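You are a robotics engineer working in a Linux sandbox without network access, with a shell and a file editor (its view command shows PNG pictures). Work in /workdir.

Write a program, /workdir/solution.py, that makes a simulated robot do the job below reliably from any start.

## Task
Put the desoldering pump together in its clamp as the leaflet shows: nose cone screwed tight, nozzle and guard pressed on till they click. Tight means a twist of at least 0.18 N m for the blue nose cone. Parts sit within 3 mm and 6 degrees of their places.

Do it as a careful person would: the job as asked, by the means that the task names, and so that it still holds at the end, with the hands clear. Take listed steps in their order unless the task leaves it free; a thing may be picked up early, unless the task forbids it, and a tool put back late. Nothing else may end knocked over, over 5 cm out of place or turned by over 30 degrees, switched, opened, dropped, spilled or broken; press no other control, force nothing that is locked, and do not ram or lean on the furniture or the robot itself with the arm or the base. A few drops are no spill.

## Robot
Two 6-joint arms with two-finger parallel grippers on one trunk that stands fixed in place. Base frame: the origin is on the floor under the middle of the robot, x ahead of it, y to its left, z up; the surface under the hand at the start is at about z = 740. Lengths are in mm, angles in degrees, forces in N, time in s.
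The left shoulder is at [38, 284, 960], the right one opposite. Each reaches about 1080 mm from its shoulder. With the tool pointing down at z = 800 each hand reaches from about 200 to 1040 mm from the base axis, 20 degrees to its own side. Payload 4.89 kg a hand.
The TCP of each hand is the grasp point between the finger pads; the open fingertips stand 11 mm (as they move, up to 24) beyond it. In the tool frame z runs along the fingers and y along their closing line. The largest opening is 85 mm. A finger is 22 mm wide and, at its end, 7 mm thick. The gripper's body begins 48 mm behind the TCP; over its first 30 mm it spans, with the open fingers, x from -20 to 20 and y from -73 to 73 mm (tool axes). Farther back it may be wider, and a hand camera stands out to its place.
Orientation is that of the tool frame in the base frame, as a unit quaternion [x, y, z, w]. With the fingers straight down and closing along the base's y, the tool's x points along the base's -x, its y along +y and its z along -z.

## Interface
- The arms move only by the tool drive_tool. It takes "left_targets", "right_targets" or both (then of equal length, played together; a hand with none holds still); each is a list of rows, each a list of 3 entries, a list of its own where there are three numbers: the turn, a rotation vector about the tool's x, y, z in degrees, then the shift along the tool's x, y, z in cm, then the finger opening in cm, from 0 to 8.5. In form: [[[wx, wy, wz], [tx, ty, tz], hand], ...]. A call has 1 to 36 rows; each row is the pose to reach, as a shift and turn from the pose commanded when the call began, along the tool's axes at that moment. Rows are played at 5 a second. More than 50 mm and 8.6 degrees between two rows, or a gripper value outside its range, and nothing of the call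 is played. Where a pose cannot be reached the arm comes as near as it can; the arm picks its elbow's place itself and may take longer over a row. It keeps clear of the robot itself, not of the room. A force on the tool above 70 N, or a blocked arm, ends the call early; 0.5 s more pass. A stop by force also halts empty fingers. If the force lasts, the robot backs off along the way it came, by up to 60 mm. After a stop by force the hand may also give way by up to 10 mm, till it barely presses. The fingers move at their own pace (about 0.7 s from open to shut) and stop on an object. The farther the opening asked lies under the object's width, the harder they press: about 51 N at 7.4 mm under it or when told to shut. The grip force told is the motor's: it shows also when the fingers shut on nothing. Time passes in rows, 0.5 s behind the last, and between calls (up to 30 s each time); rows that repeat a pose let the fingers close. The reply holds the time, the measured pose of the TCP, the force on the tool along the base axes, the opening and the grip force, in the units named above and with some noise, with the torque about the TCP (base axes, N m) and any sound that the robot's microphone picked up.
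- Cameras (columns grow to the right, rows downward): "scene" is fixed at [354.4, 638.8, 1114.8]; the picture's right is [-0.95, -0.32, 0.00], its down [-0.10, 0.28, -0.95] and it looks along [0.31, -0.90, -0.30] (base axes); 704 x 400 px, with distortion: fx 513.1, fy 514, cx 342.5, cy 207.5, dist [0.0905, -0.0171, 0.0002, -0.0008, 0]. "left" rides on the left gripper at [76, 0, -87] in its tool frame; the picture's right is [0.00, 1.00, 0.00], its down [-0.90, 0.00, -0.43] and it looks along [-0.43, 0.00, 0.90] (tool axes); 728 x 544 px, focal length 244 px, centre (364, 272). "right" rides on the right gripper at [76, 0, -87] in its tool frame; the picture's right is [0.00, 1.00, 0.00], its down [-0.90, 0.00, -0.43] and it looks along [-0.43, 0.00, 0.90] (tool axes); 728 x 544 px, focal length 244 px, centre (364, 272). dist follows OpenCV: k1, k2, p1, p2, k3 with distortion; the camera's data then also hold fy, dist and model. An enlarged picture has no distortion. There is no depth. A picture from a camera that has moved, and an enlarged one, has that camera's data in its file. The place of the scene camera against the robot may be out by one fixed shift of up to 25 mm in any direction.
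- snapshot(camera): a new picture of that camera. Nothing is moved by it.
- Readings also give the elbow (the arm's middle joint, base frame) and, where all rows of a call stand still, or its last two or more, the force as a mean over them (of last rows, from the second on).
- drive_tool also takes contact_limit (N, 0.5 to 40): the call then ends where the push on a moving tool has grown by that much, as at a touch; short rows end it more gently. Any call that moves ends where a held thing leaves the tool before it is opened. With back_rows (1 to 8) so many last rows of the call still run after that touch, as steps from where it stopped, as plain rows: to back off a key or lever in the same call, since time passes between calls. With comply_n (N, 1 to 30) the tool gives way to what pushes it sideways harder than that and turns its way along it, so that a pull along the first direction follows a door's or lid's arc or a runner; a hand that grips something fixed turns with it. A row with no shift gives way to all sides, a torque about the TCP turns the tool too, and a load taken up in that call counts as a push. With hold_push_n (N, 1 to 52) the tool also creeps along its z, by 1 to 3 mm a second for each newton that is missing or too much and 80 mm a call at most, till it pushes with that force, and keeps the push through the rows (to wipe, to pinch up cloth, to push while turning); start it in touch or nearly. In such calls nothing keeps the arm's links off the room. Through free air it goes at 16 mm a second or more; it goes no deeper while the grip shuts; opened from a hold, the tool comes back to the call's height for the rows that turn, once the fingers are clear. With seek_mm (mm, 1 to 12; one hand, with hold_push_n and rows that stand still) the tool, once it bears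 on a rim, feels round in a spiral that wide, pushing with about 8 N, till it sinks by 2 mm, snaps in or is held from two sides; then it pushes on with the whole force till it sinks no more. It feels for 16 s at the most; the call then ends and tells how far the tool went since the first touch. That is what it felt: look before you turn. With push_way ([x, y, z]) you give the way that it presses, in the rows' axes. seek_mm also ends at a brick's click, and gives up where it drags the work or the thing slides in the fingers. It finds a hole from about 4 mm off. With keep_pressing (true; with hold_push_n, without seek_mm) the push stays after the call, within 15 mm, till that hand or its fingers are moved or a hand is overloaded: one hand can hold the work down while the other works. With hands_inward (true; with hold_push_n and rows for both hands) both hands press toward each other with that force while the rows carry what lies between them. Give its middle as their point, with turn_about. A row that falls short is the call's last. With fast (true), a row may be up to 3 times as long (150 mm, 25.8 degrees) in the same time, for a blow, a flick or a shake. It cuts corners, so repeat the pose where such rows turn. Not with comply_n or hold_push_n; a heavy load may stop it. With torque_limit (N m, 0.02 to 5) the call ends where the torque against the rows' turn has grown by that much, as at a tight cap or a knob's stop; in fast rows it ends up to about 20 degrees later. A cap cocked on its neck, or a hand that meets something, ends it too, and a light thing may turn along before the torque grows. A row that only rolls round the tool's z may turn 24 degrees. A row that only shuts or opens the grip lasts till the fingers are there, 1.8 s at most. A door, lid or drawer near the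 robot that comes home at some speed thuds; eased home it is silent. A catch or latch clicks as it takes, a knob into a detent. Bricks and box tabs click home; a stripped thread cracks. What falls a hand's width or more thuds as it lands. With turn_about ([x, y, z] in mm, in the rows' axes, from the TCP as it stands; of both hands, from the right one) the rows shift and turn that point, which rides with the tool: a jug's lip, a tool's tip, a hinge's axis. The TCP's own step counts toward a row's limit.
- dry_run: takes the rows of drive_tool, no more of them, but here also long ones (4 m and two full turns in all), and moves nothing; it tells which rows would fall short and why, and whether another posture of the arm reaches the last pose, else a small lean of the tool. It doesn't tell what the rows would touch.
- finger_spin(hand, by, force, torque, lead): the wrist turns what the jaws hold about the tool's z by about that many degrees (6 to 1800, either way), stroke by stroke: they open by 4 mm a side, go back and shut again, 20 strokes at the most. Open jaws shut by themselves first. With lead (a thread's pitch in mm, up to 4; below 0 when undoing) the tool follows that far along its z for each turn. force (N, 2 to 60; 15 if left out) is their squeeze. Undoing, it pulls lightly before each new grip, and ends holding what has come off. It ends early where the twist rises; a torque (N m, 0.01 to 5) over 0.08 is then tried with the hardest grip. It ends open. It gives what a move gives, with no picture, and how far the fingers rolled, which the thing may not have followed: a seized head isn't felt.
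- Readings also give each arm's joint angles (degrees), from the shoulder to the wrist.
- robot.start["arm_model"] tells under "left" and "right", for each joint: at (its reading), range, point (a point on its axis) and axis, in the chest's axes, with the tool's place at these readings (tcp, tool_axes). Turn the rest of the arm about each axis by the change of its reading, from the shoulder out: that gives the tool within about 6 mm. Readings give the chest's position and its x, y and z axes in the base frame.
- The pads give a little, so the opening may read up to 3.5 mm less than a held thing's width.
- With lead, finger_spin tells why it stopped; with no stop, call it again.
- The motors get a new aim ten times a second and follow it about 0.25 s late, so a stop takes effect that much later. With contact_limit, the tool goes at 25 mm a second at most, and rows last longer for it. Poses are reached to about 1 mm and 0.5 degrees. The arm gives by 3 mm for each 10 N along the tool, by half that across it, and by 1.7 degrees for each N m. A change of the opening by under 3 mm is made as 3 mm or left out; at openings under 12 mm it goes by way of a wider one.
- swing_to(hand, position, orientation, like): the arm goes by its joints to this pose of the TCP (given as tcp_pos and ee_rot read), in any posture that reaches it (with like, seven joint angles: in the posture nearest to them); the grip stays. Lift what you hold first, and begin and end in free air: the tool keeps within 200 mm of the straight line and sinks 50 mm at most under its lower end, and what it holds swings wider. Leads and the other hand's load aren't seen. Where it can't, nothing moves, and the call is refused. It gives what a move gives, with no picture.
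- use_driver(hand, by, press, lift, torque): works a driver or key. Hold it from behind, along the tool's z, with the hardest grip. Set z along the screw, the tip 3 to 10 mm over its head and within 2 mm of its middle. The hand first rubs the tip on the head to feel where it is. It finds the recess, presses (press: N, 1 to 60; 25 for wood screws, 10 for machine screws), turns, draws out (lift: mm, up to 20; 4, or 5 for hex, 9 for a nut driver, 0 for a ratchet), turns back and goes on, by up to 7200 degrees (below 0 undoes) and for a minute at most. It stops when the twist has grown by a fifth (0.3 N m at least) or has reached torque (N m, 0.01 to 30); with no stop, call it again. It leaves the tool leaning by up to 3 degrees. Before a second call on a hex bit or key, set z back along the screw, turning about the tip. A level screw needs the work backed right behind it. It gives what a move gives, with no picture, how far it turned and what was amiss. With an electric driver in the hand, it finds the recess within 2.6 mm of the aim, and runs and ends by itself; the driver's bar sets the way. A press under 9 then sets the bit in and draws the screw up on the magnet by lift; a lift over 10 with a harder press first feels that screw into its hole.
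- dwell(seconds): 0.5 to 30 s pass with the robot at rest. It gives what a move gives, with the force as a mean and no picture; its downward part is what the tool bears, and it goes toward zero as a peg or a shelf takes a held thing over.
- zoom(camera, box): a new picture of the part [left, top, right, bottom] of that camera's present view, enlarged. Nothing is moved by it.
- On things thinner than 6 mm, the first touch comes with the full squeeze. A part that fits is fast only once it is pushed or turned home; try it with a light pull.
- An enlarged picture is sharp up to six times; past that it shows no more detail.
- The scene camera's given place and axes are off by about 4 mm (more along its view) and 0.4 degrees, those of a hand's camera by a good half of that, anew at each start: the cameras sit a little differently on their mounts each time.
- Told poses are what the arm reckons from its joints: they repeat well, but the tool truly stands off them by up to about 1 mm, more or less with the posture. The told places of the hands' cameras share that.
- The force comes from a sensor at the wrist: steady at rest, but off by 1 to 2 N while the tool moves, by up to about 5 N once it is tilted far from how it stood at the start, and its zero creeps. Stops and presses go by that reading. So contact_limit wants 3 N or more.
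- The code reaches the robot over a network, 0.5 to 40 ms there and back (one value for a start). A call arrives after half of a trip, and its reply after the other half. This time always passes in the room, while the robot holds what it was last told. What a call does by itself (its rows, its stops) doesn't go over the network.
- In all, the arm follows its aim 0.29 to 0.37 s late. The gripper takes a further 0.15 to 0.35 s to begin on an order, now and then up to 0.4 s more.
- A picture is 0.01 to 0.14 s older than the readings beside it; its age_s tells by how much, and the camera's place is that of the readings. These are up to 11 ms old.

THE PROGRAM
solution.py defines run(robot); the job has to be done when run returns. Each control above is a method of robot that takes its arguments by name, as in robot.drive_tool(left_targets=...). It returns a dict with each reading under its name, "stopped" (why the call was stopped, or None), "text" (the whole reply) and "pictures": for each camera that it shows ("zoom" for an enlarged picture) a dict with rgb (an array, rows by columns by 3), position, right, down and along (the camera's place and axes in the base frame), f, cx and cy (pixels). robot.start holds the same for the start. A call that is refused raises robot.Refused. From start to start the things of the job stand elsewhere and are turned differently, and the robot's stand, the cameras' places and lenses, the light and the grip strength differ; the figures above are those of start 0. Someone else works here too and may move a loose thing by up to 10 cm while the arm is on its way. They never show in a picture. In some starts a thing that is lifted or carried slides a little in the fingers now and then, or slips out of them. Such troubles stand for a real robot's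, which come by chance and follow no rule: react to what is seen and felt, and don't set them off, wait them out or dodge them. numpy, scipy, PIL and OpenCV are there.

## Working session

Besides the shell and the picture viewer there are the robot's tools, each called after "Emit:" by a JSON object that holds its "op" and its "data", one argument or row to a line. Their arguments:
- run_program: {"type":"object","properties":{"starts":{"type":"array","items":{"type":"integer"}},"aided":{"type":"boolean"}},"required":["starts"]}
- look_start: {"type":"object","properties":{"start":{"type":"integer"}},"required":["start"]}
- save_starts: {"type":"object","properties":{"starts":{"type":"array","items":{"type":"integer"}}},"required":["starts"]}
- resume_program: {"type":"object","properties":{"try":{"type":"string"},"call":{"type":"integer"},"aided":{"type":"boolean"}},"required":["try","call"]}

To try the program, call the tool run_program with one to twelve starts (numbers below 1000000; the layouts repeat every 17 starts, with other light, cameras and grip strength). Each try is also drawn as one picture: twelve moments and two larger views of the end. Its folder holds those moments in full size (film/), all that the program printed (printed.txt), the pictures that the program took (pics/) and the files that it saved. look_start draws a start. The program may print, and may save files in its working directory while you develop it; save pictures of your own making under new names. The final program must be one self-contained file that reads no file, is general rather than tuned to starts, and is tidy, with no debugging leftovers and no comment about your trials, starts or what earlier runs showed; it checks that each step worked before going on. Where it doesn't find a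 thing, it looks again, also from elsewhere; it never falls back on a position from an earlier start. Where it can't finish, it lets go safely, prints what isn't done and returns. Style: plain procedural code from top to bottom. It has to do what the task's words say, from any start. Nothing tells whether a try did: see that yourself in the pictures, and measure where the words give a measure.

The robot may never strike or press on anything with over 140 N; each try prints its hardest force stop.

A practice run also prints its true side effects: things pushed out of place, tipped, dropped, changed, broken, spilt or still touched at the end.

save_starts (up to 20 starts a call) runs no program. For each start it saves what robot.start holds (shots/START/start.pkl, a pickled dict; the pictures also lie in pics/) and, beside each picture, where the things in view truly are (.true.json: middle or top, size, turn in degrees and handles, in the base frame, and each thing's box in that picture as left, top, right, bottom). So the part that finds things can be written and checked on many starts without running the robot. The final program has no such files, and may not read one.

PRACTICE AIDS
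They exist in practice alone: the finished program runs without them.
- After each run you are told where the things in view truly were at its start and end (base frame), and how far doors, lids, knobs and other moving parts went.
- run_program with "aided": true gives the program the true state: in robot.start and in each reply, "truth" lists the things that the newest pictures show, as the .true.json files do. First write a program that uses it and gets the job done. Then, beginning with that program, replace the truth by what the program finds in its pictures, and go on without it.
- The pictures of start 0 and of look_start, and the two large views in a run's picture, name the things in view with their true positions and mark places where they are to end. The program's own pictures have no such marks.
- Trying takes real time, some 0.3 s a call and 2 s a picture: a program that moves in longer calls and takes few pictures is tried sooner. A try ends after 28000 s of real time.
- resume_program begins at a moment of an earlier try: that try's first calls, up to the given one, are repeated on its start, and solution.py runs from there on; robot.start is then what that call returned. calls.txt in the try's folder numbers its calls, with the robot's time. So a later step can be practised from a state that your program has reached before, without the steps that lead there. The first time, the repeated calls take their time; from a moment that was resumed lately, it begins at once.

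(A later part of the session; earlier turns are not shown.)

```bash
cd /workdir && ls && cat src/a_head.py
```

```text
cal.py
data.py
fix.pkl
k0.py
lib0.py
log.txt
mont.py
pics
rect.py
runs
shots
showp.py
shp.py
solution.py
src
start0
t1.py
tab.py
tv.py
v
v0.py
"""Put the desoldering pump together in its clamp.

The hand cameras are first calibrated on the barrel. Then each part in the leaflet's order is
found by its colour and outline, picked up, measured in the fingers above the barrel from both
hand cameras, set on, pressed or screwed home, and looked at again before the next one is fetched.

Lengths are in mm and angles in degrees. All parts are turned shapes, so a "thing" is a tuple
(name, centre of its lower end, direction of its axis). A hand's pose is (position, rotation matrix).
"""
import itertools

import cv2
import numpy as np
from scipy.spatial.transform import Rotation

UP = np.array([0.0, 0.0, 1.0])
DOWN_TOOL = np.diag([-1.0, 1.0, -1.0])
SIDE = {"left": 1, "right": -1}
OTHER = {"left": "right", "right": "left"}

# The arms: shoulder place, link lengths and the ranges of the six moving joints.
SHOULDER = np.array([60.0, 420.0, 960.0])
UPPER_ARM, FOREARM, ARM_OFFSET, WRIST, TOOL = 425.0, 392.0, 134.0, 100.0, 242.0
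JOINT_LOW = np.array([-160, -85, 5, -55, 20, -170])
JOINT_HIGH = np.array([160, 100, 155, 260, 160, 170])
WIDE_OPEN = 85.0
PAD_HALF_WIDTH = 11.0

# Half sections (radius, height), anticlockwise. The barrel's heights count from its rim.
PROFILES = {
    "barrel": [(0, -135), (15, -135), (15, -17), (17.95, -17), (17.95, -12), (14.2, -12), (14.2, 0),
               (12.95, 0), (12.95, -107), (0, -107)],
    "spring": [(0, 0), (10.4, 0), (10.4, 93), (0, 93)],
    "piston": [(0, 0), (6, 0), (8.7, 4), (8.7, 18), (12.1, 18), (12.1, 30), (5, 30), (5, 45), (4, 46), (0, 46)],
    "seal": [(6.2, 0), (12, 0), (12, 9), (6.2, 9), (5.25, 8), (5.25, 1)],
    "gasket": [(15, 0), (18.4, 0), (18.4, 4), (15, 4)],
    "nose cone": [(14.6, 0), (18.4, 0), (18.4, 24.6), (8, 44), (3.9, 44), (3.2, 43), (3.2, 30), (14.6, 20)],
    "nozzle": [(0, 0), (2.4, 0), (3.15, 0.8), (3.15, 8), (6.2, 8), (6.2, 17.7), (1.8, 30), (0, 30)],
    "guard": [(6.9, 0), (8.95, 0), (8.95, 25.5), (7.45, 27), (0, 27), (0, 24), (6.4, 24), (6.4, 0.6)],
    "wide socket": [(9.8, 0), (18.25, 0), (18.25, 20), (9.8, 20)],
    "small socket": [(4, 0), (12.5, 0), (12.5, 12), (4, 12)],
    "peg": [(0, 0), (9, 0), (9, 20), (0, 20)],
    "post": [(0, 0), (8, 0), (8, 8), (0, 8)],
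    "ribs": [(0, 0), (17.5, 0), (17.5, 8), (0, 8)],
}
COLOURS = {"barrel": "blue", "spring": "wire", "piston": "orange", "seal": "black", "gasket": "red",
           "nose cone": "blue", "nozzle": "white", "guard": "yellow",
           "wide socket": "board", "small socket": "board"}

# In the leaflet's order.
#   seat: height of the part's lower end over the barrel's rim once it is home
#   base: the piece that it is centred on
#   zone: the stretch of it that the pads hold; floors: how far down it the pads may come
#   squeeze: how far under its width the fingers are told to close
PARTS = {
    "spring": {"seat": -106.5, "base": "barrel", "zone": (70, 93), "floors": (80,), "width": 21.5, "squeeze": 3},
    "piston": {"seat": -31.0, "base": "barrel", "zone": (30, 45), "floors": (32.5,), "width": 10.0, "squeeze": 5},
    "seal": {"seat": -2.0, "base": "piston", "zone": (0, 9), "floors": (0.8, -2, 3), "width": 24.0, "squeeze": 2},
    "gasket": {"seat": -12.0, "base": "barrel", "zone": (0, 4), "floors": (-2, 0.6), "width": 36.8, "squeeze": 3},
    "nose cone": {"seat": -8.0, "base": "barrel", "zone": (0, 24), "floors": (8, 13), "width": 36.8, "squeeze": 4},
    "nozzle": {"seat": 28.0, "base": "nose cone", "zone": (8, 17.7), "floors": (9.5, 12), "width": 12.4, "squeeze": 12},
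    "guard": {"seat": 36.5, "base": "nose cone", "zone": (0, 25), "floors": (7, 3, 13), "width": 17.9, "squeeze": 5},
}
BARREL_HEIGHT = 147.0
THREAD_PITCH = 2.0
TIGHTENING_TORQUE = 0.30

# The two boards that the parts come on: size, and their holders in the board's own axes.
BOARD_SIZE, BOARD_HEIGHT = (150, 130), 10.0
HOLDERS = ([("wide socket", 35, 30), ("peg", -35, 30), ("post", -35, -32), ("ribs", 35, -32)],
           [("small socket", -35, -32)])
CLAMP_SIZE, CLAMP_HEIGHT = (116, 96), 12.0

# Maps of the table have cells of 1 mm, rows along x and columns along y.
MAP_CORNER, MAP_SIZE = np.array([300.0, -700.0]), (900, 1400)


# ---------------------------------------------------------------- geometry

def unit(vector):
    vector = np.asarray(vector, float)
    return vector / (np.linalg.norm(vector, axis=-1, keepdims=True) + 1e-12)


def ramp(value, zero, one):
    return np.clip((value - zero) / (one - zero), 0, 1)


def turn(axis, degrees):
    return Rotation.from_rotvec(unit(axis) * np.radians(degrees)).as_matrix()


def level(degrees):
    return np.array([np.cos(np.radians(degrees)), np.sin(np.radians(degrees)), 0.0])


def angle(first, second):
    return np.degrees(np.arccos(np.clip(unit(first) @ unit(second), -1, 1)))


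def frame(axis):
    x = unit(np.cross(axis, [0.3, 0.9, 0.1] if abs(axis[1]) < 0.8 else [1, 0, 0.1]))
    return np.column_stack([x, np.cross(axis, x), axis])


def pointing(yaw, pitch=0):
    """The tool straight down, then pitched forward and turned to the left."""
    return turn(UP, yaw) @ turn([0, 1, 0], -pitch) @ DOWN_TOOL


def make_shape(profile):
    """A turned shape: its profile, the profile's normals, a raster of it and points on its skin."""
    profile = np.array(profile, float)
    low, high, radius = profile[:, 1].min(), profile[:, 1].max(), profile[:, 0].max()
    raster = np.zeros((int((high - low) * 10) + 21, int(radius * 10) + 12), np.uint8)
    cv2.fillPoly(raster, [np.round((profile - [0, low - 1]) * 10).astype(np.int32)], 1)
    steps = np.roll(profile, -1, 0) - profile
    section = np.vstack([start + np.linspace(0, 1, int(np.linalg.norm(step) / 0.7) + 2)[:, None] * step
                         for start, step in zip(profile, steps)])
    rings = [section[:, :1] * level(a) + section[:, 1:] * UP for a in np.arange(0, 360, 40 / radius)]
    return {"profile": profile, "normals": unit(steps[:, ::-1] * [1, -1]), "raster": raster,
            "skin": np.vstack(rings), "low": low, "high": high, "radius": radius}


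SHAPES = {name: make_shape(profile) for name, profile in PROFILES.items()}


def inside(shape, points):
    raster = shape["raster"]
    column = np.minimum(np.hypot(points[..., 0], points[..., 1]) * 10 + 0.5, raster.shape[1] - 1)
    row = np.clip((points[..., 2] - shape["low"] + 1) * 10 + 0.5, 0, raster.shape[0] - 1)
    return raster[row.astype(int), column.astype(int)] > 0


def middle(thing):
    name, at, axis = thing
    return at + axis * (SHAPES[name]["high"] / 2)


def centred(name, centre, axis):
    return name, centre - axis * (SHAPES[name]["high"] / 2), axis


def skin(thing):
    name, at, axis = thing
    return at + SHAPES[name]["skin"] @ frame(axis).T


def into_tool(pose, thing):
    return thing[0], pose[1].T @ (thing[1] - pose[0]), pose[1].T @ thing[2]


def from_tool(pose, thing):
    return thing[0], pose[0] + pose[1] @ thing[1], pose[1] @ thing[2]


# ---------------------------------------------------------------- the arm and the hand

def shoulder(hand):
    return SHOULDER * [1, SIDE[hand], 1]


def solve_arm(hand, pose):
    """Joint angles for a tool pose (elbow up), the reach left over, and the wrist's three housings."""
    position, rotation = pose
    side, z = SIDE[hand], rotation[:, 2]
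    wrist = position - TOOL * z - shoulder(hand)
    heading = np.arctan2(wrist[1], wrist[0]) + side * np.arcsin(min(1, ARM_OFFSET / np.hypot(*wrist[:2])))
    out = level(np.degrees(heading))
    across = np.cross(UP, out)
    offset = unit(np.cross(z, across))
    inner = wrist - WRIST * offset
    span = np.hypot(inner @ out, inner[2])
    elbow = np.arccos(np.clip((span ** 2 - UPPER_ARM ** 2 - FOREARM ** 2) / (2 * UPPER_ARM * FOREARM), -1, 1))
    lift = np.arctan2(inner @ out, inner[2]) - np.arctan2(FOREARM * np.sin(elbow), UPPER_ARM + FOREARM * np.cos(elbow))
    bend = lift + elbow + np.arctan2(offset[2], offset @ out)
    swivel = np.arccos(np.clip(-side * z @ across, -1, 1))
    roll = np.arctan2(side * np.cross(offset, rotation[:, 0]) @ z, -offset @ rotation[:, 0])
    housings = shoulder(hand) + np.array([wrist, inner, inner + side * ARM_OFFSET * across])
    return np.degrees([-side * heading, lift, elbow, bend, swivel, roll]), UPPER_ARM + FOREARM - span, housings


def tool_rotation(hand, joints):
    side = SIDE[hand]
    out = level(-side * joints[0])
    rise, swivel = np.radians([joints[3] - joints[1] - joints[2], joints[4]])
    z = (out * np.sin(rise) - UP * np.cos(rise)) * np.sin(swivel) - side * np.cross(UP, out) * np.cos(swivel)
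    x = turn(-side * z, joints[5]) @ -(out * np.cos(rise) + UP * np.sin(rise))
    return np.column_stack([x, np.cross(z, x), z])


def reachable(hand, pose, spare=8):
    joints, reach, _ = solve_arm(hand, pose)
    return reach > spare and (joints > JOINT_LOW).all() and (joints < JOINT_HIGH).all()


def drawn_in(hand, position, rotation):
    """The pose, drawn toward the shoulder as far as it takes to be within reach."""
    position = np.array(position, float)
    while solve_arm(hand, (position, rotation))[1] < 12:
        position -= 5 * unit((position - shoulder(hand)) * [1, 1, 0])
    return position, rotation


def tip_depth(opening):
    """How far the fingertips stand beyond the TCP."""
    return np.sqrt(57.15 ** 2 - (opening / 2 - 6.2) ** 2) - 33.15


def hand_boxes(opening):
    """The hand as boxes (low corner, high corner) in tool axes: fingers first, then body and camera."""
    gap, tip = opening / 2, tip_depth(opening)
    finger = [((-11, gap, tip - 37), (11, gap + 7.5, tip)),
              ((-9, gap, tip - 37), (9, gap + 14, tip - 11)),
              ((-20, gap, -78), (20, min(gap + 42, 73), tip - 35))]
    mirrored = [((x0, -y1, z0), (x1, -y0, z1)) for (x0, y0, z0), (x1, y1, z1) in finger]
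    body = [((-20, -45, -78), (20, 45, -48)), ((-42, -45, -190), (42, 45, -78)), ((40, -24, -125), (100, 24, -68))]
    return np.array(finger[:2] + mirrored[:2] + finger[2:] + mirrored[2:] + body, float)


def box_points(boxes, spacing):
    points = []
    for low, high in boxes:
        axes = [np.linspace(a, b, int((b - a) / spacing) + 2) for a, b in zip(low, high)]
        grid = np.stack(np.meshgrid(*axes), -1).reshape(-1, 3)
        points.append(grid[((grid == low) | (grid == high)).any(1)])
    return np.vstack(points)
```

```bash
cd /workdir && cat src/b_vision.py && cat tv.py data.py t1.py
```

```text
# ---------------------------------------------------------------- reading pictures

def make_view(picture, white, fix, hands):
    """A picture with its corrected camera, its colours against the table's, and the hands' poses."""
    left, _, right = np.linalg.svd([picture["right"], picture["down"], picture["along"]])
    rgb = cv2.GaussianBlur(picture["rgb"].astype(np.float32), (0, 0), 1.1) / white.astype(np.float32)
    total = rgb.sum(2) + 0.06
    view = {"at": np.array(picture["position"], float), "axes": left @ right, "f": picture["f"],
            "centre": np.array([picture["cx"], picture["cy"]]) - 0.5, "hands": hands,
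            "tones": np.sqrt(rgb + 0.025) * 210, "light": np.log(total / 3), "tints": {},
            "red": (rgb[..., 0] - rgb[..., 1]) / total, "blue": (rgb[..., 2] - rgb[..., 1]) / total}
    move_camera(view, fix)
    return view


def move_camera(view, change):
    """Shift and turn a view's camera, both in the camera's own axes."""
    view["at"] = view["at"] + change[:3] @ view["axes"]
    view["axes"] = Rotation.from_rotvec(change[3:], degrees=True).as_matrix() @ view["axes"]


def project(view, points):
    local = (points - view["at"]) @ view["axes"].T
    return view["centre"] + view["f"] * local[..., :2] / np.maximum(local[..., 2:], 1.0)


def ray(view, pixel):
    return unit(np.append((pixel - view["centre"]) / view["f"], 1) @ view["axes"])


def pixels_per_mm(view, point):
    return view["f"] / max(1.0, (point - view["at"]) @ view["axes"][2])


def in_picture(view, pixels):
    return ((pixels > 3) & (pixels < np.array(view["light"].shape[::-1]) - 4)).all(-1)


def sample(image, pixels):
    pixels = pixels.astype(np.float32)
    return cv2.remap(image, pixels[..., 0], pixels[..., 1], cv2.INTER_LINEAR, borderMode=cv2.BORDER_REPLICATE)


def disc(diameter):
    return cv2.getStructuringElement(cv2.MORPH_ELLIPSE, (int(diameter) | 1,) * 2)


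def coils(view, scale):
    """Where thin grey lines lie close together, as the turns of the spring do."""
    light, kernel = view["light"], disc(max(4.0, 2.4 * scale))
    thin = cv2.morphologyEx(light, cv2.MORPH_CLOSE, kernel) - cv2.morphologyEx(light, cv2.MORPH_OPEN, kernel)
    warmth = view["red"] - view["blue"]
    grey = cv2.dilate(ramp(warmth, 0.1, 0.03) * ramp(view["blue"], 0.2, 0.12), disc(1.2 * scale))
    wire = ramp(thin, 0.07, 0.2) * grey
    filled = cv2.morphologyEx(wire, cv2.MORPH_CLOSE, disc(6.5 * scale))
    return cv2.GaussianBlur(cv2.morphologyEx(filled, cv2.MORPH_OPEN, disc(8 * scale)), (0, 0), 0.5 * scale)


def tint(view, colour, near=None):
    """How well each pixel has a colour, from 0 to 1. The spring's "wire" needs a point to judge sizes by."""
    if colour not in view["tints"]:
        red, blue, light = view["red"], view["blue"], view["light"]
        warmth = red - blue
        rules = {
            "blue": lambda: ramp(blue, 0.17, 0.25),
            "cloth": lambda: ramp(blue, 0.11, 0.15),
            "orange": lambda: ramp(warmth, 0.2, 0.3) * ramp(red + 0.4 * blue, 0.01, 0.04) * ramp(blue, -0.08, -0.13),
            "yellow": lambda: ramp(blue, -0.13, -0.2) * ramp(red + 0.4 * blue, 0.04, 0.01),
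            "red": lambda: ramp(red + 0.8 * blue, 0.07, 0.15),
            "white": lambda: ramp(warmth, 0.0, -0.05) * ramp(blue, 0.14, 0.1) * ramp(light, -1.2, -0.7),
            "black": lambda: ramp(warmth, 0.04, -0.02) * ramp(blue, 0.18, 0.13) * ramp(light, -0.5, -0.9),
            "board": lambda: ramp(warmth, 0.05, 0.09) * ramp(warmth, 0.27, 0.21),
            "wood": lambda: ramp(warmth, -0.055, -0.035) * ramp(warmth, 0.27, 0.21),
            "wire": lambda: coils(view, pixels_per_mm(view, near)),
        }
        view["tints"][colour] = rules[colour]().astype(np.float32)
    return view["tints"][colour]


def tones(view, thing):
    """The picture in which a thing's edges are sought."""
    if thing[0] == "spring":
        return np.dstack([tint(view, "wire", middle(thing)) * 100] * 3)
    return view["tones"]


def hidden(view, points, blockers):
    """Which points lie behind a hand or behind one of the blocking things."""
    covered = np.zeros(len(points), bool)
    for position, rotation, opening in view["hands"]:
        eye = (view["at"] - position) @ rotation
        sight = (points - view["at"]) @ rotation + 1e-9
        for low, high in hand_boxes(opening)[:-1]:
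            first, second = (low - eye) / sight, (high - eye) / sight
            enter, leave = np.minimum(first, second).max(1), np.maximum(first, second).min(1)
            covered |= (enter < leave) & (leave > 0) & (enter < 0.997)
    for name, at, axis in blockers:
        local, eye = (points - at) @ frame(axis), (view["at"] - at) @ frame(axis)
        steps = np.geomspace(1.0, 130, 45)[:, None, None]
        covered |= inside(SHAPES[name], local + steps * unit(eye - local)).any(0)
    return covered


def shape_edges(shape, eye, spacing):
    """Rims and flanks of a shape that face the eye: rows of point, tangent, normal and is-a-silhouette."""
    profile, normals = shape["profile"], shape["normals"]
    rows = []
    for i, (radius, height) in enumerate(profile):
        if radius > 0:
            around = np.linspace(0, 2 * np.pi, max(12, int(2 * np.pi * radius / spacing)), endpoint=False)
            ring = np.column_stack([np.cos(around), np.sin(around), 0 * around])
            points = radius * ring + height * UP
            below, above = [ring * normal[0] + UP * normal[1] for normal in (normals[i - 1], normals[i])]
            sees_below, sees_above = [((eye - points) * normal).sum(1) > 0 for normal in (below, above)]
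            bend = normals[i - 1][0] * normals[i][1] - normals[i - 1][1] * normals[i][0]
            brink = sees_below ^ sees_above
            keep = (brink & (bend > 0)) | (sees_below & sees_above & (abs(bend) > 0.6))
            rows.append(np.column_stack([points, ring[:, [1, 0, 2]] * [-1, 1, 0], unit(below + above), brink])[keep])
        (next_radius, next_height), (outward, upward) = profile[(i + 1) % len(profile)], normals[i]
        count = int(np.hypot(next_radius - radius, next_height - height) / spacing)
        if outward > 0.05 and count:
            grazing = (radius - upward * (eye[2] - height) / outward) / max(np.hypot(*eye[:2]), 1e-6)
            for sign in (-1, 1) if abs(grazing) < 1 else ():
                ring = level(np.degrees(np.arctan2(eye[1], eye[0]) + sign * np.arccos(grazing)))
                start, end = radius * ring + height * UP, next_radius * ring + next_height * UP
                points = start + (np.arange(count)[:, None] + 0.5) / count * (end - start)
                rest = np.r_[unit(end - start), ring * outward + UP * upward, 1]
                rows.append(np.column_stack([points, np.tile(rest, (count, 1))]))
    return np.vstack(rows)


def outline(view, thing, blockers, spacing=1.0):
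    """A thing's visible edges: points, their pixels, outward directions in the picture, and which are outermost."""
    name, at, axis = thing
    shape, axes = SHAPES[name], frame(axis)
    eye = (view["at"] - at) @ axes
    rows = shape_edges(shape, eye, spacing)
    if name == "barrel":  # Its ribs and its thread have no clean edge, the flange and the rim do.
        rows = rows[(rows[:, 2] > -0.1) | (abs(rows[:, 2] + 14.5) < 2.6)]
    start = rows[:, :3] + 0.25 * rows[:, 6:9]
    sight = np.geomspace(0.5, 70, 36)[:, None, None] * unit(eye - start)
    outermost = (rows[:, 9] > 0) & ~inside(shape, start - sight).any(0)
    points = at + rows[:, :3] @ axes.T
    pixels = project(view, points)
    seen = ~inside(shape, start + sight).any(0) & ~hidden(view, points, blockers) & in_picture(view, pixels)
    if name == "spring":
        seen &= outermost
    outward = unit(project(view, points + 0.1 * rows[:, 3:6] @ axes.T) - pixels)[:, ::-1] * [1, -1]
    facing = ((project(view, points + 0.1 * rows[:, 6:9] @ axes.T) - pixels) * outward).sum(1)
    outward *= np.where(facing < 0, -1, 1)[:, None]
    return points[seen], pixels[seen], outward[seen], outermost[seen]


def slide(view, thing, blockers, reach):
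    """Slide a thing's silhouette over the picture: the best score and the pixel of the thing's middle there."""
    _, pixels, outward, outermost = outline(view, thing, blockers, 1.5)
    centre, scale = project(view, middle(thing)), pixels_per_mm(view, middle(thing))
    if outermost.sum() < 8:
        return 0.0, centre
    steps = np.linspace(-reach, reach, 2 * int(reach / 1.1) + 1) * scale
    shifts = np.stack(np.meshgrid(steps, steps), -1).reshape(-1, 1, 2)
    image = np.dstack([tones(view, thing), tint(view, COLOURS[thing[0]], middle(thing))])
    within, without = [sample(image, shifts + (pixels + side * scale * outward)[outermost]) for side in (-1, 1)]
    contrast = np.minimum(abs(within - without)[..., :3].max(2) / 25, 1)
    scores = (0.35 * within[..., 3] + 0.35 * contrast * within[..., 3] + 0.3 * contrast - 0.35 * without[..., 3]).mean(1)
    scores -= 0.03 * np.linalg.norm(shifts[:, 0], axis=1) / (reach * scale)
    return scores.max(), centre + shifts[scores.argmax(), 0]


def match(view, thing, blockers, reach):
    """Seek the picture's edges across a thing's outline.

    Gives the points, how far out each edge lies (mm), its weight, how a shift of the point would change
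    that distance, and how well the pixels just inside have the thing's colour.
    """
    points, pixels, outward, outermost = outline(view, thing, blockers)
    if reach >= 0.5:
        points, pixels, outward = points[outermost], pixels[outermost], outward[outermost]
    if not len(points):
        return points, np.zeros(0), np.zeros(0), points, np.zeros(0)
    scale = pixels_per_mm(view, middle(thing))
    steps = np.arange(-max(3, int(2 * reach * scale)) - 1, max(3, int(2 * reach * scale)) + 2)
    lines = pixels[:, None] + steps[:, None] * outward[:, None]
    image, along = tones(view, thing), (outward[:, ::-1] * [1, -1])[:, None]
    profile = sum(sample(image, lines + k * along) for k in (-2, 0, 2)) / 3
    slope, steps = np.linalg.norm(profile[:, 2:] - profile[:, :-2], axis=2), steps[1:-1]
    colour = sample(tint(view, COLOURS[thing[0]], middle(thing)), lines[:, 1:-1] - 0.6 * scale * outward[:, None])
    peaks = (slope[:, 1:-1] >= slope[:, 2:]) & (slope[:, 1:-1] > slope[:, :-2])
    merit = (np.sqrt(slope) * (0.4 + colour) * np.exp(-0.5 * (steps / max(reach * scale, 1.5)) ** 2))[:, 1:-1] * peaks
    rows, best = np.arange(len(points)), merit.argmax(1) + 1
    before, peak, after = slope[rows, best - 1], slope[rows, best], slope[rows, best + 1]
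    offset = steps[best] + np.clip(0.5 * (before - after) / np.minimum(before - 2 * peak + after, -1e-6), -1, 1)
    weight = ramp(peak, 3, 12) * (merit.max(1) > 0) * (0.3 + 0.7 * colour[rows, best])
    depthward = -(outward * (pixels - view["centre"])).sum(1) / view["f"]
    return points, offset / scale, weight, np.column_stack([outward, depthward]) @ view["axes"], colour[rows, best]


def refine(views, thing, blockers, reaches, shift, tilt=0, camera=(0,) * 6):
    """Fit a thing to the edges in the views, and move their cameras if these are given play.

    shift, tilt and camera tell how far each may be out. Gives the thing and the cameras' change.
    """
    play = np.r_[np.broadcast_to(shift, 3), [tilt] * 3, camera] + 1e-4
    total = np.zeros(12)
    for reach in reaches:
        slopes, offsets, weights = [], [], []
        for view in views:
            points, offset, weight, gradient, _ = match(view, thing, blockers, reach)
            local = gradient @ view["axes"].T
            slopes.append(np.hstack([gradient, np.radians(np.cross(points - middle(thing), gradient)), -local,
                                     np.radians(np.cross((points - view["at"]) @ view["axes"].T, local))]))
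            offsets.append(offset)
            weights.append(weight)
        slopes, offsets, weights = np.vstack(slopes), np.concatenate(offsets), np.concatenate(weights)
        step, spread = np.zeros(12), reach
        for _ in range(5):
            weighted = slopes.T * weights / (1 + ((slopes @ step - offsets) / spread) ** 2)
            step = np.linalg.solve(weighted @ slopes + np.diag(play ** -2), weighted @ offsets - total / play ** 2)
            spread = reach / 2.5
        total += step
        thing = centred(thing[0], middle(thing) + step[:3], Rotation.from_rotvec(step[3:6], degrees=True).apply(thing[2]))
        for view in views:
            move_camera(view, step[6:])
    return thing, total[6:]


def support(views, thing, blockers):
    """The share of a thing's silhouette that the views bear out by an edge and by colour."""
    tolerance = 1.0 if thing[0] == "spring" else 0.45
    votes = [np.zeros(10)]
    for view in views:
        _, offset, weight, _, colour = match(view, thing, blockers, 1.5 * tolerance)
        votes.append((abs(offset) < tolerance) * ramp(weight, 0, 0.15) * (0.4 + 0.6 * colour))
    return np.concatenate(votes).mean()


def best_fit(views, guesses, blockers, reach, tilt):
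    """Try the guesses, each moved by up to reach, and fit the most likely ones. Gives a thing and its support."""
    tries = []
    for guess in guesses:
        scores, pixels = zip(*[slide(view, guess, blockers, reach) for view in views])
        across = [np.eye(3) - np.outer(ray(view, pixel), ray(view, pixel)) for view, pixel in zip(views, pixels)]
        pull = 0.002 * np.eye(3)
        centre = np.linalg.solve(sum(across) + pull,
                                 sum(a @ view["at"] for a, view in zip(across, views)) + pull @ middle(guess))
        tries.append((sum(scores), centred(guess[0], centre, guess[2])))
    tries.sort(key=lambda entry: -entry[0])
    reaches = (2, 1.5, 1.5, 1, 1, 0.8) if guesses[0][0] == "spring" else (2, 1.5, 1, 0.7, 0.5, 0.4, 0.3)
    fits = [refine(views, thing, blockers, reaches, 5, tilt)[0] for _, thing in tries[:4]]
    return max(((thing, support(views, thing, blockers)) for thing in fits), key=lambda entry: entry[1])


def fit_camera(views, rim):
    """One camera's error and the barrel's rim, from pictures of the barrel taken in many poses of the hand."""
    barrel = ("barrel", rim, UP)
    slopes, offsets = [], []
    for view in views:
        local = view["axes"] @ (rim - view["at"])
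        miss = (slide(view, barrel, (), 18)[1] - project(view, rim)) / pixels_per_mm(view, rim)
        for direction, offset in zip(np.column_stack([np.eye(2), -local[:2] / local[2]]), miss):
            slopes.append(np.r_[direction @ view["axes"], -direction])
            offsets.append(offset)
    slopes = np.array(slopes)
    rough = np.linalg.solve(slopes.T @ slopes + np.diag([0.01, 0.01, 1, 0.02, 0.02, 0.02]), slopes.T @ offsets)
    fix = np.r_[rough[3:], 0, 0, 0]
    for view in views:
        move_camera(view, fix)
    barrel, change = refine(views, ("barrel", rim + rough[:3], UP), (), (2, 2, 1.5, 1, 0.7, 0.5, 0.4, 0.3),
                            (5, 5, 0.3), camera=(3, 3, 3, 0.12, 0.12, 0.12))
    return fix + change, barrel[1]

import numpy as np,sys,time,pickle
from data import load
exec(open('src/a_head.py').read()+open('src/b_vision.py').read())
np.set_printoptions(precision=2,suppress=True,linewidth=170)
def whites(P):
    G={}
    for p in P:
        if p['tag']=='tile':
            f=p['rgb'].reshape(-1,3).astype(float); g=f.sum(1)
            G[p['hand']]=np.median(f[(f[:,0]>f[:,2])&(g>np.percentile(g,50))],0)
    return G
def mk(p,G,fix):
    v=make_view(p,G[p['hand']],fix,[(p['tcp'],p['R'],p['opening'])]); v['rgb']=p['rgb']; return v
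def tr(P,n): return [t for t in P[0]['truth'] if n in t['name']][0]
def draw(view,things,blockers=()):
    im=view['rgb'][:,:,::-1].copy()
    for t in things:
        _,px,_,o=outline(view,t,blockers)
        for q,k in zip(px,o): cv2.circle(im,(int(round(q[0])),int(round(q[1]))),1,(0,255,0) if k else (255,0,255),-1)
    return im
import pickle,glob,numpy as np
def load(s):
    d=glob.glob(f'runs/01[56]_start{s}')[0]
    return pickle.load(open(d+'/pics.pkl','rb'))
from tv import *
from multiprocessing import Pool
def one(s):
    P=load(s); G=whites(P); out={}; txt=''
    B=np.array([*tr(P,'barrel')['centre'][:2],887.])
    for h in SIDE:
        vs=[mk(p,G,np.zeros(6)) for p in P if p['tag']=='cal' and p['hand']==h]
        t=time.time(); fix,rim=fit_camera(vs,B+[3,-4,0]); out[h]=(fix,rim)
        w=[mk(p,G,fix) for p in P if p['tag']=='watch' and p['hand']==h]
        _,ch=refine(w,('barrel',rim,UP),(),(2,1,.5,.3),0,camera=(3,3,0,0,0,0))
        txt+='%d %s %s %s sup %.2f..%.2f watch %s %.2f %.1fs\n'%(s,h[0],fix,rim-B,min(support([v],('barrel',rim,UP),()) for v in vs),max(support([v],('barrel',rim,UP),()) for v in vs),ch[:2],support(w,('barrel',rim,UP),()),time.time()-t)
    return out,txt
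if __name__=='__main__':
    cv2.setNumThreads(1)
    R=Pool(4).map(one,range(34,51))
    print(''.join(t for _,t in R)); pickle.dump({s:o for s,(o,_) in zip(range(34,51),R)},open('fix.pkl','wb'))
```

```bash
cd /workdir && cat k0.py && cat solution.py && ls runs
```

```text
import numpy as np, cv2, pickle
from scipy.spatial.transform import Rotation
np.set_printoptions(precision=2,suppress=True,linewidth=160)
UP = np.array([0.0, 0.0, 1.0])
SIDE = {"left": 1, "right": -1}
UPPER_ARM, FOREARM, ARM_OFFSET, WRIST, TOOL = 425.0, 392.0, 134.0, 100.0, 242.0
S = {'grip':{'left':85.,'right':85.}}
def unit(v): return np.asarray(v,float)/np.linalg.norm(v)
def turn(axis, deg): return Rotation.from_rotvec(unit(axis)*np.radians(deg)).as_matrix()
def shoulder(hand): return np.array([60.,420.*SIDE[hand],960.])
def forward(hand,q):
    s=SIDE[hand]; j1,j2,j4,j5,j6,j7=np.radians(q)
    out=np.array([np.cos(j1),-s*np.sin(j1),0]); n=np.cross(UP,out)
    w1=shoulder(hand)+out*(UPPER_ARM*np.sin(j2)+FOREARM*np.sin(j2+j4))+UP*(UPPER_ARM*np.cos(j2)+FOREARM*np.cos(j2+j4))-s*ARM_OFFSET*n
    e=j5-j2-j4; u=out*np.cos(e)+UP*np.sin(e)
    z=(out*np.sin(e)-UP*np.cos(e))*np.sin(j6)-s*n*np.cos(j6)
    x=turn(-s*z,np.degrees(j7))@-u
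    return w1+WRIST*u+TOOL*z, np.column_stack([x,np.cross(z,x),z])
def inverse(hand,p,R):
    s=SIDE[hand]; z=R[:,2]; w=p-TOOL*z-shoulder(hand)
    psi=np.arctan2(w[1],w[0])+s*np.arcsin(min(1,ARM_OFFSET/np.hypot(w[0],w[1])))
    out=np.array([np.cos(psi),np.sin(psi),0]); n=np.cross(UP,out)
    u=unit(np.cross(z,n)); a,b=(w-WRIST*u)@out,(w-WRIST*u)[2]
    D=np.hypot(a,b)
    j4=np.arccos(np.clip((D*D-UPPER_ARM**2-FOREARM**2)/(2*UPPER_ARM*FOREARM),-1,1))
    j2=np.arctan2(a,b)-np.arctan2(FOREARM*np.sin(j4),UPPER_ARM+FOREARM*np.cos(j4))
    j5=j2+j4+np.arctan2(u[2],u@out)
    j6=np.arccos(-s*z@n)
    j7=np.arctan2(np.cross(-u,R[:,0])@(-s*z),-u@R[:,0])
    return np.degrees([-s*psi,j2,j4,j5,j6,j7]), UPPER_ARM+FOREARM-D
def note(r):
    S['r']=r; return r
def pose(h):
    r=S['r']; return np.array(r[h+'_tcp_pos'],float), Rotation.from_quat(r[h+'_ee_rot']).as_matrix()
def down(yaw=0,pitch=0,roll=0):
    return turn(UP,yaw)@turn([0,1,0],-pitch)@turn(UP,roll)@np.diag([-1.,1,-1])
def play(robot,h,poses,op=None,verbose=True,**kw):
    if op is not None: S['grip'][h]=op
    for i in range(0,len(poses),36):
        p0,R0=pose(h)
        rows=[[list(Rotation.from_matrix(R0.T@R).as_rotvec(degrees=True)),list(R0.T@(p-p0)/10),S['grip'][h]/10] for p,R in poses[i:i+36]]
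        r=note(robot.drive_tool(**{h+'_targets':rows},**kw))
    if verbose: show(h,'%.1f'%poses[-1][0][2])
    return r
def extra(r):
    return {k:v for k,v in r.items() if not k.startswith(('stopped','left_','right_','chest','left joints','right joints')) and k not in('t','text','pictures','stopped','truth')}
def move(robot,h,p,R=None,op=None,step=40,rstep=8,hold=0,**kw):
    p0,R0=pose(h); p=np.array(p,float)
    if R is None: R=R0
    w=Rotation.from_matrix(R0.T@R).as_rotvec()
    n=int(max(1,np.ceil(np.linalg.norm(p-p0)/step),np.ceil(np.degrees(np.linalg.norm(w))/rstep)))
    return play(robot,h,[(p0+(p-p0)*k/n,R0@Rotation.from_rotvec(w*k/n).as_matrix()) for k in list(range(1,n+1))+[n]*hold],op,**kw)
def travel(robot,h,p,R,op=None,hold=0,**kw):
    p0,R0=pose(h); p=np.array(p,float)
    q0,q1=inverse(h,p0,R0)[0],inverse(h,p,R)[0]
    Rs=[forward(h,q0+(q1-q0)*k)[1] for k in np.linspace(0,1,21)]
    ang=max(np.degrees(Rotation.from_matrix(a.T@b).magnitude()) for a,b in zip(Rs,Rs[1:]))*20
    n=int(max(1,np.ceil(np.linalg.norm(p-p0)/40),np.ceil(ang/8)))
    return play(robot,h,[(p0+(p-p0)*k/n,forward(h,q0+(q1-q0)*k/n)[1]) for k in list(range(1,n+1))+[n]*hold],op,**kw)
CAM_AT=np.array([76.,0,-87.]); a_=np.radians(25.5)
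CAM_AXES=np.array([[0,1,0],[-np.cos(a_),0,-np.sin(a_)],[-np.sin(a_),0,np.cos(a_)]])
def zoomat(robot,h,P,size,tag=None):
    p,R=pose(h); d=CAM_AXES@(R.T@(np.array(P,float)-p)-CAM_AT)
    u,v=364+244.1*d[0]/d[2],272+244.1*d[1]/d[2]
    half=min(272,max(45.5,244.1*size/2/d[2])); u=np.clip(u,half*4/3,728-half*4/3); v=np.clip(v,half,544-half)
    r=robot.zoom(camera=h,box=[int(u-half*4/3),int(v-half),int(u+half*4/3),int(v+half)])
    c=dict(r['pictures']['zoom']); c['tcp']=p; c['R']=R; c['hand']=h; c['opening']=S['r'][h+'_opening']; c['tag']=tag; c['P']=np.array(P,float)
    S.setdefault('pics',[]).append(c)
    return c
def dump(): pickle.dump(S.get('pics',[]),open('pics.pkl','wb'))
def truth(robot,name):
    for t in robot.start['truth']:
        if name in t['name']: return t

def show(h,what=''):
    r=S['r']; print('%6.1f'%r['t'],what,r[h+'_tcp_pos'],'F',r[h+'_ft_force'],'Tz',r[h+'_torque'][2],'op',r[h+'_opening'],r[h+'_gripper_force'],(r['stopped'] or '')[:70],extra(r) or '',file=LOG,flush=True)
def grip(robot,h,op):
    note(robot.drive_tool(**{h+'_targets':[[[0,0,0],[0,0,0],op/10]]*3})); S['grip'][h]=op; show(h,'grip %.1f'%op)
LOG=open('log.txt','w')
import numpy as np, cv2, pickle
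from scipy.spatial.transform import Rotation
np.set_printoptions(precision=2,suppress=True,linewidth=160)
UP = np.array([0.0, 0.0, 1.0])
SIDE = {"left": 1, "right": -1}
UPPER_ARM, FOREARM, ARM_OFFSET, WRIST, TOOL = 425.0, 392.0, 134.0, 100.0, 242.0
S = {'grip':{'left':85.,'right':85.}}
def unit(v): return np.asarray(v,float)/np.linalg.norm(v)
def turn(axis, deg): return Rotation.from_rotvec(unit(axis)*np.radians(deg)).as_matrix()
def shoulder(hand): return np.array([60.,420.*SIDE[hand],960.])
def forward(hand,q):
    s=SIDE[hand]; j1,j2,j4,j5,j6,j7=np.radians(q)
    out=np.array([np.cos(j1),-s*np.sin(j1),0]); n=np.cross(UP,out)
    w1=shoulder(hand)+out*(UPPER_ARM*np.sin(j2)+FOREARM*np.sin(j2+j4))+UP*(UPPER_ARM*np.cos(j2)+FOREARM*np.cos(j2+j4))-s*ARM_OFFSET*n
    e=j5-j2-j4; u=out*np.cos(e)+UP*np.sin(e)
    z=(out*np.sin(e)-UP*np.cos(e))*np.sin(j6)-s*n*np.cos(j6)
    x=turn(-s*z,np.degrees(j7))@-u
    return w1+WRIST*u+TOOL*z, np.column_stack([x,np.cross(z,x),z])
def inverse(hand,p,R):
    s=SIDE[hand]; z=R[:,2]; w=p-TOOL*z-shoulder(hand)
    psi=np.arctan2(w[1],w[0])+s*np.arcsin(min(1,ARM_OFFSET/np.hypot(w[0],w[1])))
    out=np.array([np.cos(psi),np.sin(psi),0]); n=np.cross(UP,out)
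    u=unit(np.cross(z,n)); a,b=(w-WRIST*u)@out,(w-WRIST*u)[2]
    D=np.hypot(a,b)
    j4=np.arccos(np.clip((D*D-UPPER_ARM**2-FOREARM**2)/(2*UPPER_ARM*FOREARM),-1,1))
    j2=np.arctan2(a,b)-np.arctan2(FOREARM*np.sin(j4),UPPER_ARM+FOREARM*np.cos(j4))
    j5=j2+j4+np.arctan2(u[2],u@out)
    j6=np.arccos(-s*z@n)
    j7=np.arctan2(np.cross(-u,R[:,0])@(-s*z),-u@R[:,0])
    return np.degrees([-s*psi,j2,j4,j5,j6,j7]), UPPER_ARM+FOREARM-D
def note(r):
    S['r']=r; return r
def pose(h):
    r=S['r']; return np.array(r[h+'_tcp_pos'],float), Rotation.from_quat(r[h+'_ee_rot']).as_matrix()
def down(yaw=0,pitch=0,roll=0):
    return turn(UP,yaw)@turn([0,1,0],-pitch)@turn(UP,roll)@np.diag([-1.,1,-1])
def play(robot,h,poses,op=None,verbose=True,**kw):
    if op is not None: S['grip'][h]=op
    for i in range(0,len(poses),36):
        p0,R0=pose(h)
        rows=[[list(Rotation.from_matrix(R0.T@R).as_rotvec(degrees=True)),list(R0.T@(p-p0)/10),S['grip'][h]/10] for p,R in poses[i:i+36]]
        r=note(robot.drive_tool(**{h+'_targets':rows},**kw))
    if verbose: show(h,'%.1f'%poses[-1][0][2])
    return r
def extra(r):
    return {k:v for k,v in r.items() if not k.startswith(('stopped','left_','right_','chest','left joints','right joints')) and k not in('t','text','pictures','stopped','truth')}
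def move(robot,h,p,R=None,op=None,step=40,rstep=8,hold=0,**kw):
    p0,R0=pose(h); p=np.array(p,float)
    if R is None: R=R0
    w=Rotation.from_matrix(R0.T@R).as_rotvec()
    n=int(max(1,np.ceil(np.linalg.norm(p-p0)/step),np.ceil(np.degrees(np.linalg.norm(w))/rstep)))
    return play(robot,h,[(p0+(p-p0)*k/n,R0@Rotation.from_rotvec(w*k/n).as_matrix()) for k in list(range(1,n+1))+[n]*hold],op,**kw)
def travel(robot,h,p,R,op=None,hold=0,**kw):
    p0,R0=pose(h); p=np.array(p,float)
    q0,q1=inverse(h,p0,R0)[0],inverse(h,p,R)[0]
    Rs=[forward(h,q0+(q1-q0)*k)[1] for k in np.linspace(0,1,21)]
    ang=max(np.degrees(Rotation.from_matrix(a.T@b).magnitude()) for a,b in zip(Rs,Rs[1:]))*20
    n=int(max(1,np.ceil(np.linalg.norm(p-p0)/40),np.ceil(ang/8)))
    return play(robot,h,[(p0+(p-p0)*k/n,forward(h,q0+(q1-q0)*k/n)[1]) for k in list(range(1,n+1))+[n]*hold],op,**kw)
CAM_AT=np.array([76.,0,-87.]); a_=np.radians(25.5)
CAM_AXES=np.array([[0,1,0],[-np.cos(a_),0,-np.sin(a_)],[-np.sin(a_),0,np.cos(a_)]])
def zoomat(robot,h,P,size,tag=None):
    p,R=pose(h); d=CAM_AXES@(R.T@(np.array(P,float)-p)-CAM_AT)
    u,v=364+244.1*d[0]/d[2],272+244.1*d[1]/d[2]
    half=min(272,max(45.5,244.1*size/2/d[2])); u=np.clip(u,half*4/3,728-half*4/3); v=np.clip(v,half,544-half)
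    r=robot.zoom(camera=h,box=[int(u-half*4/3),int(v-half),int(u+half*4/3),int(v+half)])
    c=dict(r['pictures']['zoom']); c['tcp']=p; c['R']=R; c['hand']=h; c['opening']=S['r'][h+'_opening']; c['tag']=tag; c['P']=np.array(P,float)
    S.setdefault('pics',[]).append(c)
    return c
def dump(): pickle.dump(S.get('pics',[]),open('pics.pkl','wb'))
def truth(robot,name):
    for t in robot.start['truth']:
        if name in t['name']: return t

def show(h,what=''):
    r=S['r']; print('%6.1f'%r['t'],what,r[h+'_tcp_pos'],'F',r[h+'_ft_force'],'Tz',r[h+'_torque'][2],'op',r[h+'_opening'],r[h+'_gripper_force'],(r['stopped'] or '')[:70],extra(r) or '',file=LOG,flush=True)
def grip(robot,h,op):
    note(robot.drive_tool(**{h+'_targets':[[[0,0,0],[0,0,0],op/10]]*3})); S['grip'][h]=op; show(h,'grip %.1f'%op)
LOG=open('log.txt','w')
def clip(h,p,R):
    p=np.array(p,float)
    while inverse(h,p,R)[1]<15: p-=10*unit((p-shoulder(h))*[1,1,0])
    return p
def keep(c,h,tag):
    p,R=pose(h); c=dict(c); c.update(tcp=p,R=R,hand=h,opening=S['r'][h+'_opening'],tag=tag); S.setdefault('pics',[]).append(c)
def run(robot):
    note(robot.start); D=down(0); T={}
    for h in SIDE: travel(robot,h,[690,160*SIDE[h],1060],D,hold=1)
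    for h in SIDE:
        r=robot.snapshot(camera=h); keep(r['pictures'][h],h,'full')
        for t in r['truth']: T[t['name']]=t
        keep(robot.zoom(camera=h,box=[170,60,558,350])['pictures']['zoom'],h,'tile')
    S['pics'][0]['truth']=list(T.values())
    def where(n): return np.array([t for k,t in T.items() if n in k][0]['centre'],float)
    for h in SIDE: travel(robot,h,[560,380*SIDE[h],1080],D)
    B=where('barrel')*[1,1,0]+[0,0,887]
    for h,names in (('left',('spring','orange','seal','gasket')),('right',('cone','white','guard'))):
        s=SIDE[h]
        for off,R in (([-40,60*s,130],D),([-10,0,60],D),([0,0,60],down(80)),([0,0,60],down(-80)),([50,50*s,50],D),(None,down(-55*s,45)),(None,down(10*s,45))):
            travel(robot,h,clip(h,B+(off if off is not None else -70*R[:,2]),R),R,hold=1); zoomat(robot,h,B-[0,0,8],70,'cal')
        R=down(-50*s,40); travel(robot,h,B+[0,0,25]-300*R@CAM_AXES[2]-R@CAM_AT,R,hold=1); zoomat(robot,h,B+[0,0,25],90,'watch')
        for n in names:
            P=where(n)
            for off in ([-60,110*s],[40,-70*s]):
                travel(robot,h,clip(h,[*(P[:2]+off),1000],D),D,hold=1); zoomat(robot,h,P,130 if n=='spring' else 80,n)
        travel(robot,h,[560,380*s,1080],D)
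    dump()
002_start4
003_start4
004_start0
005_start4
006_start25
006_start26
006_start29
006_start4
007_start25
007_start26
007_start29
007_start4
008_start4
009_start4
010_start4
011_start4
012_start4
013_start4
014_start4
015_start34
015_start35
015_start36
015_start37
015_start38
015_start39
015_start40
015_start41
015_start42
016_start43
016_start44
016_start45
016_start46
016_start47
016_start48
016_start49
016_start50
```

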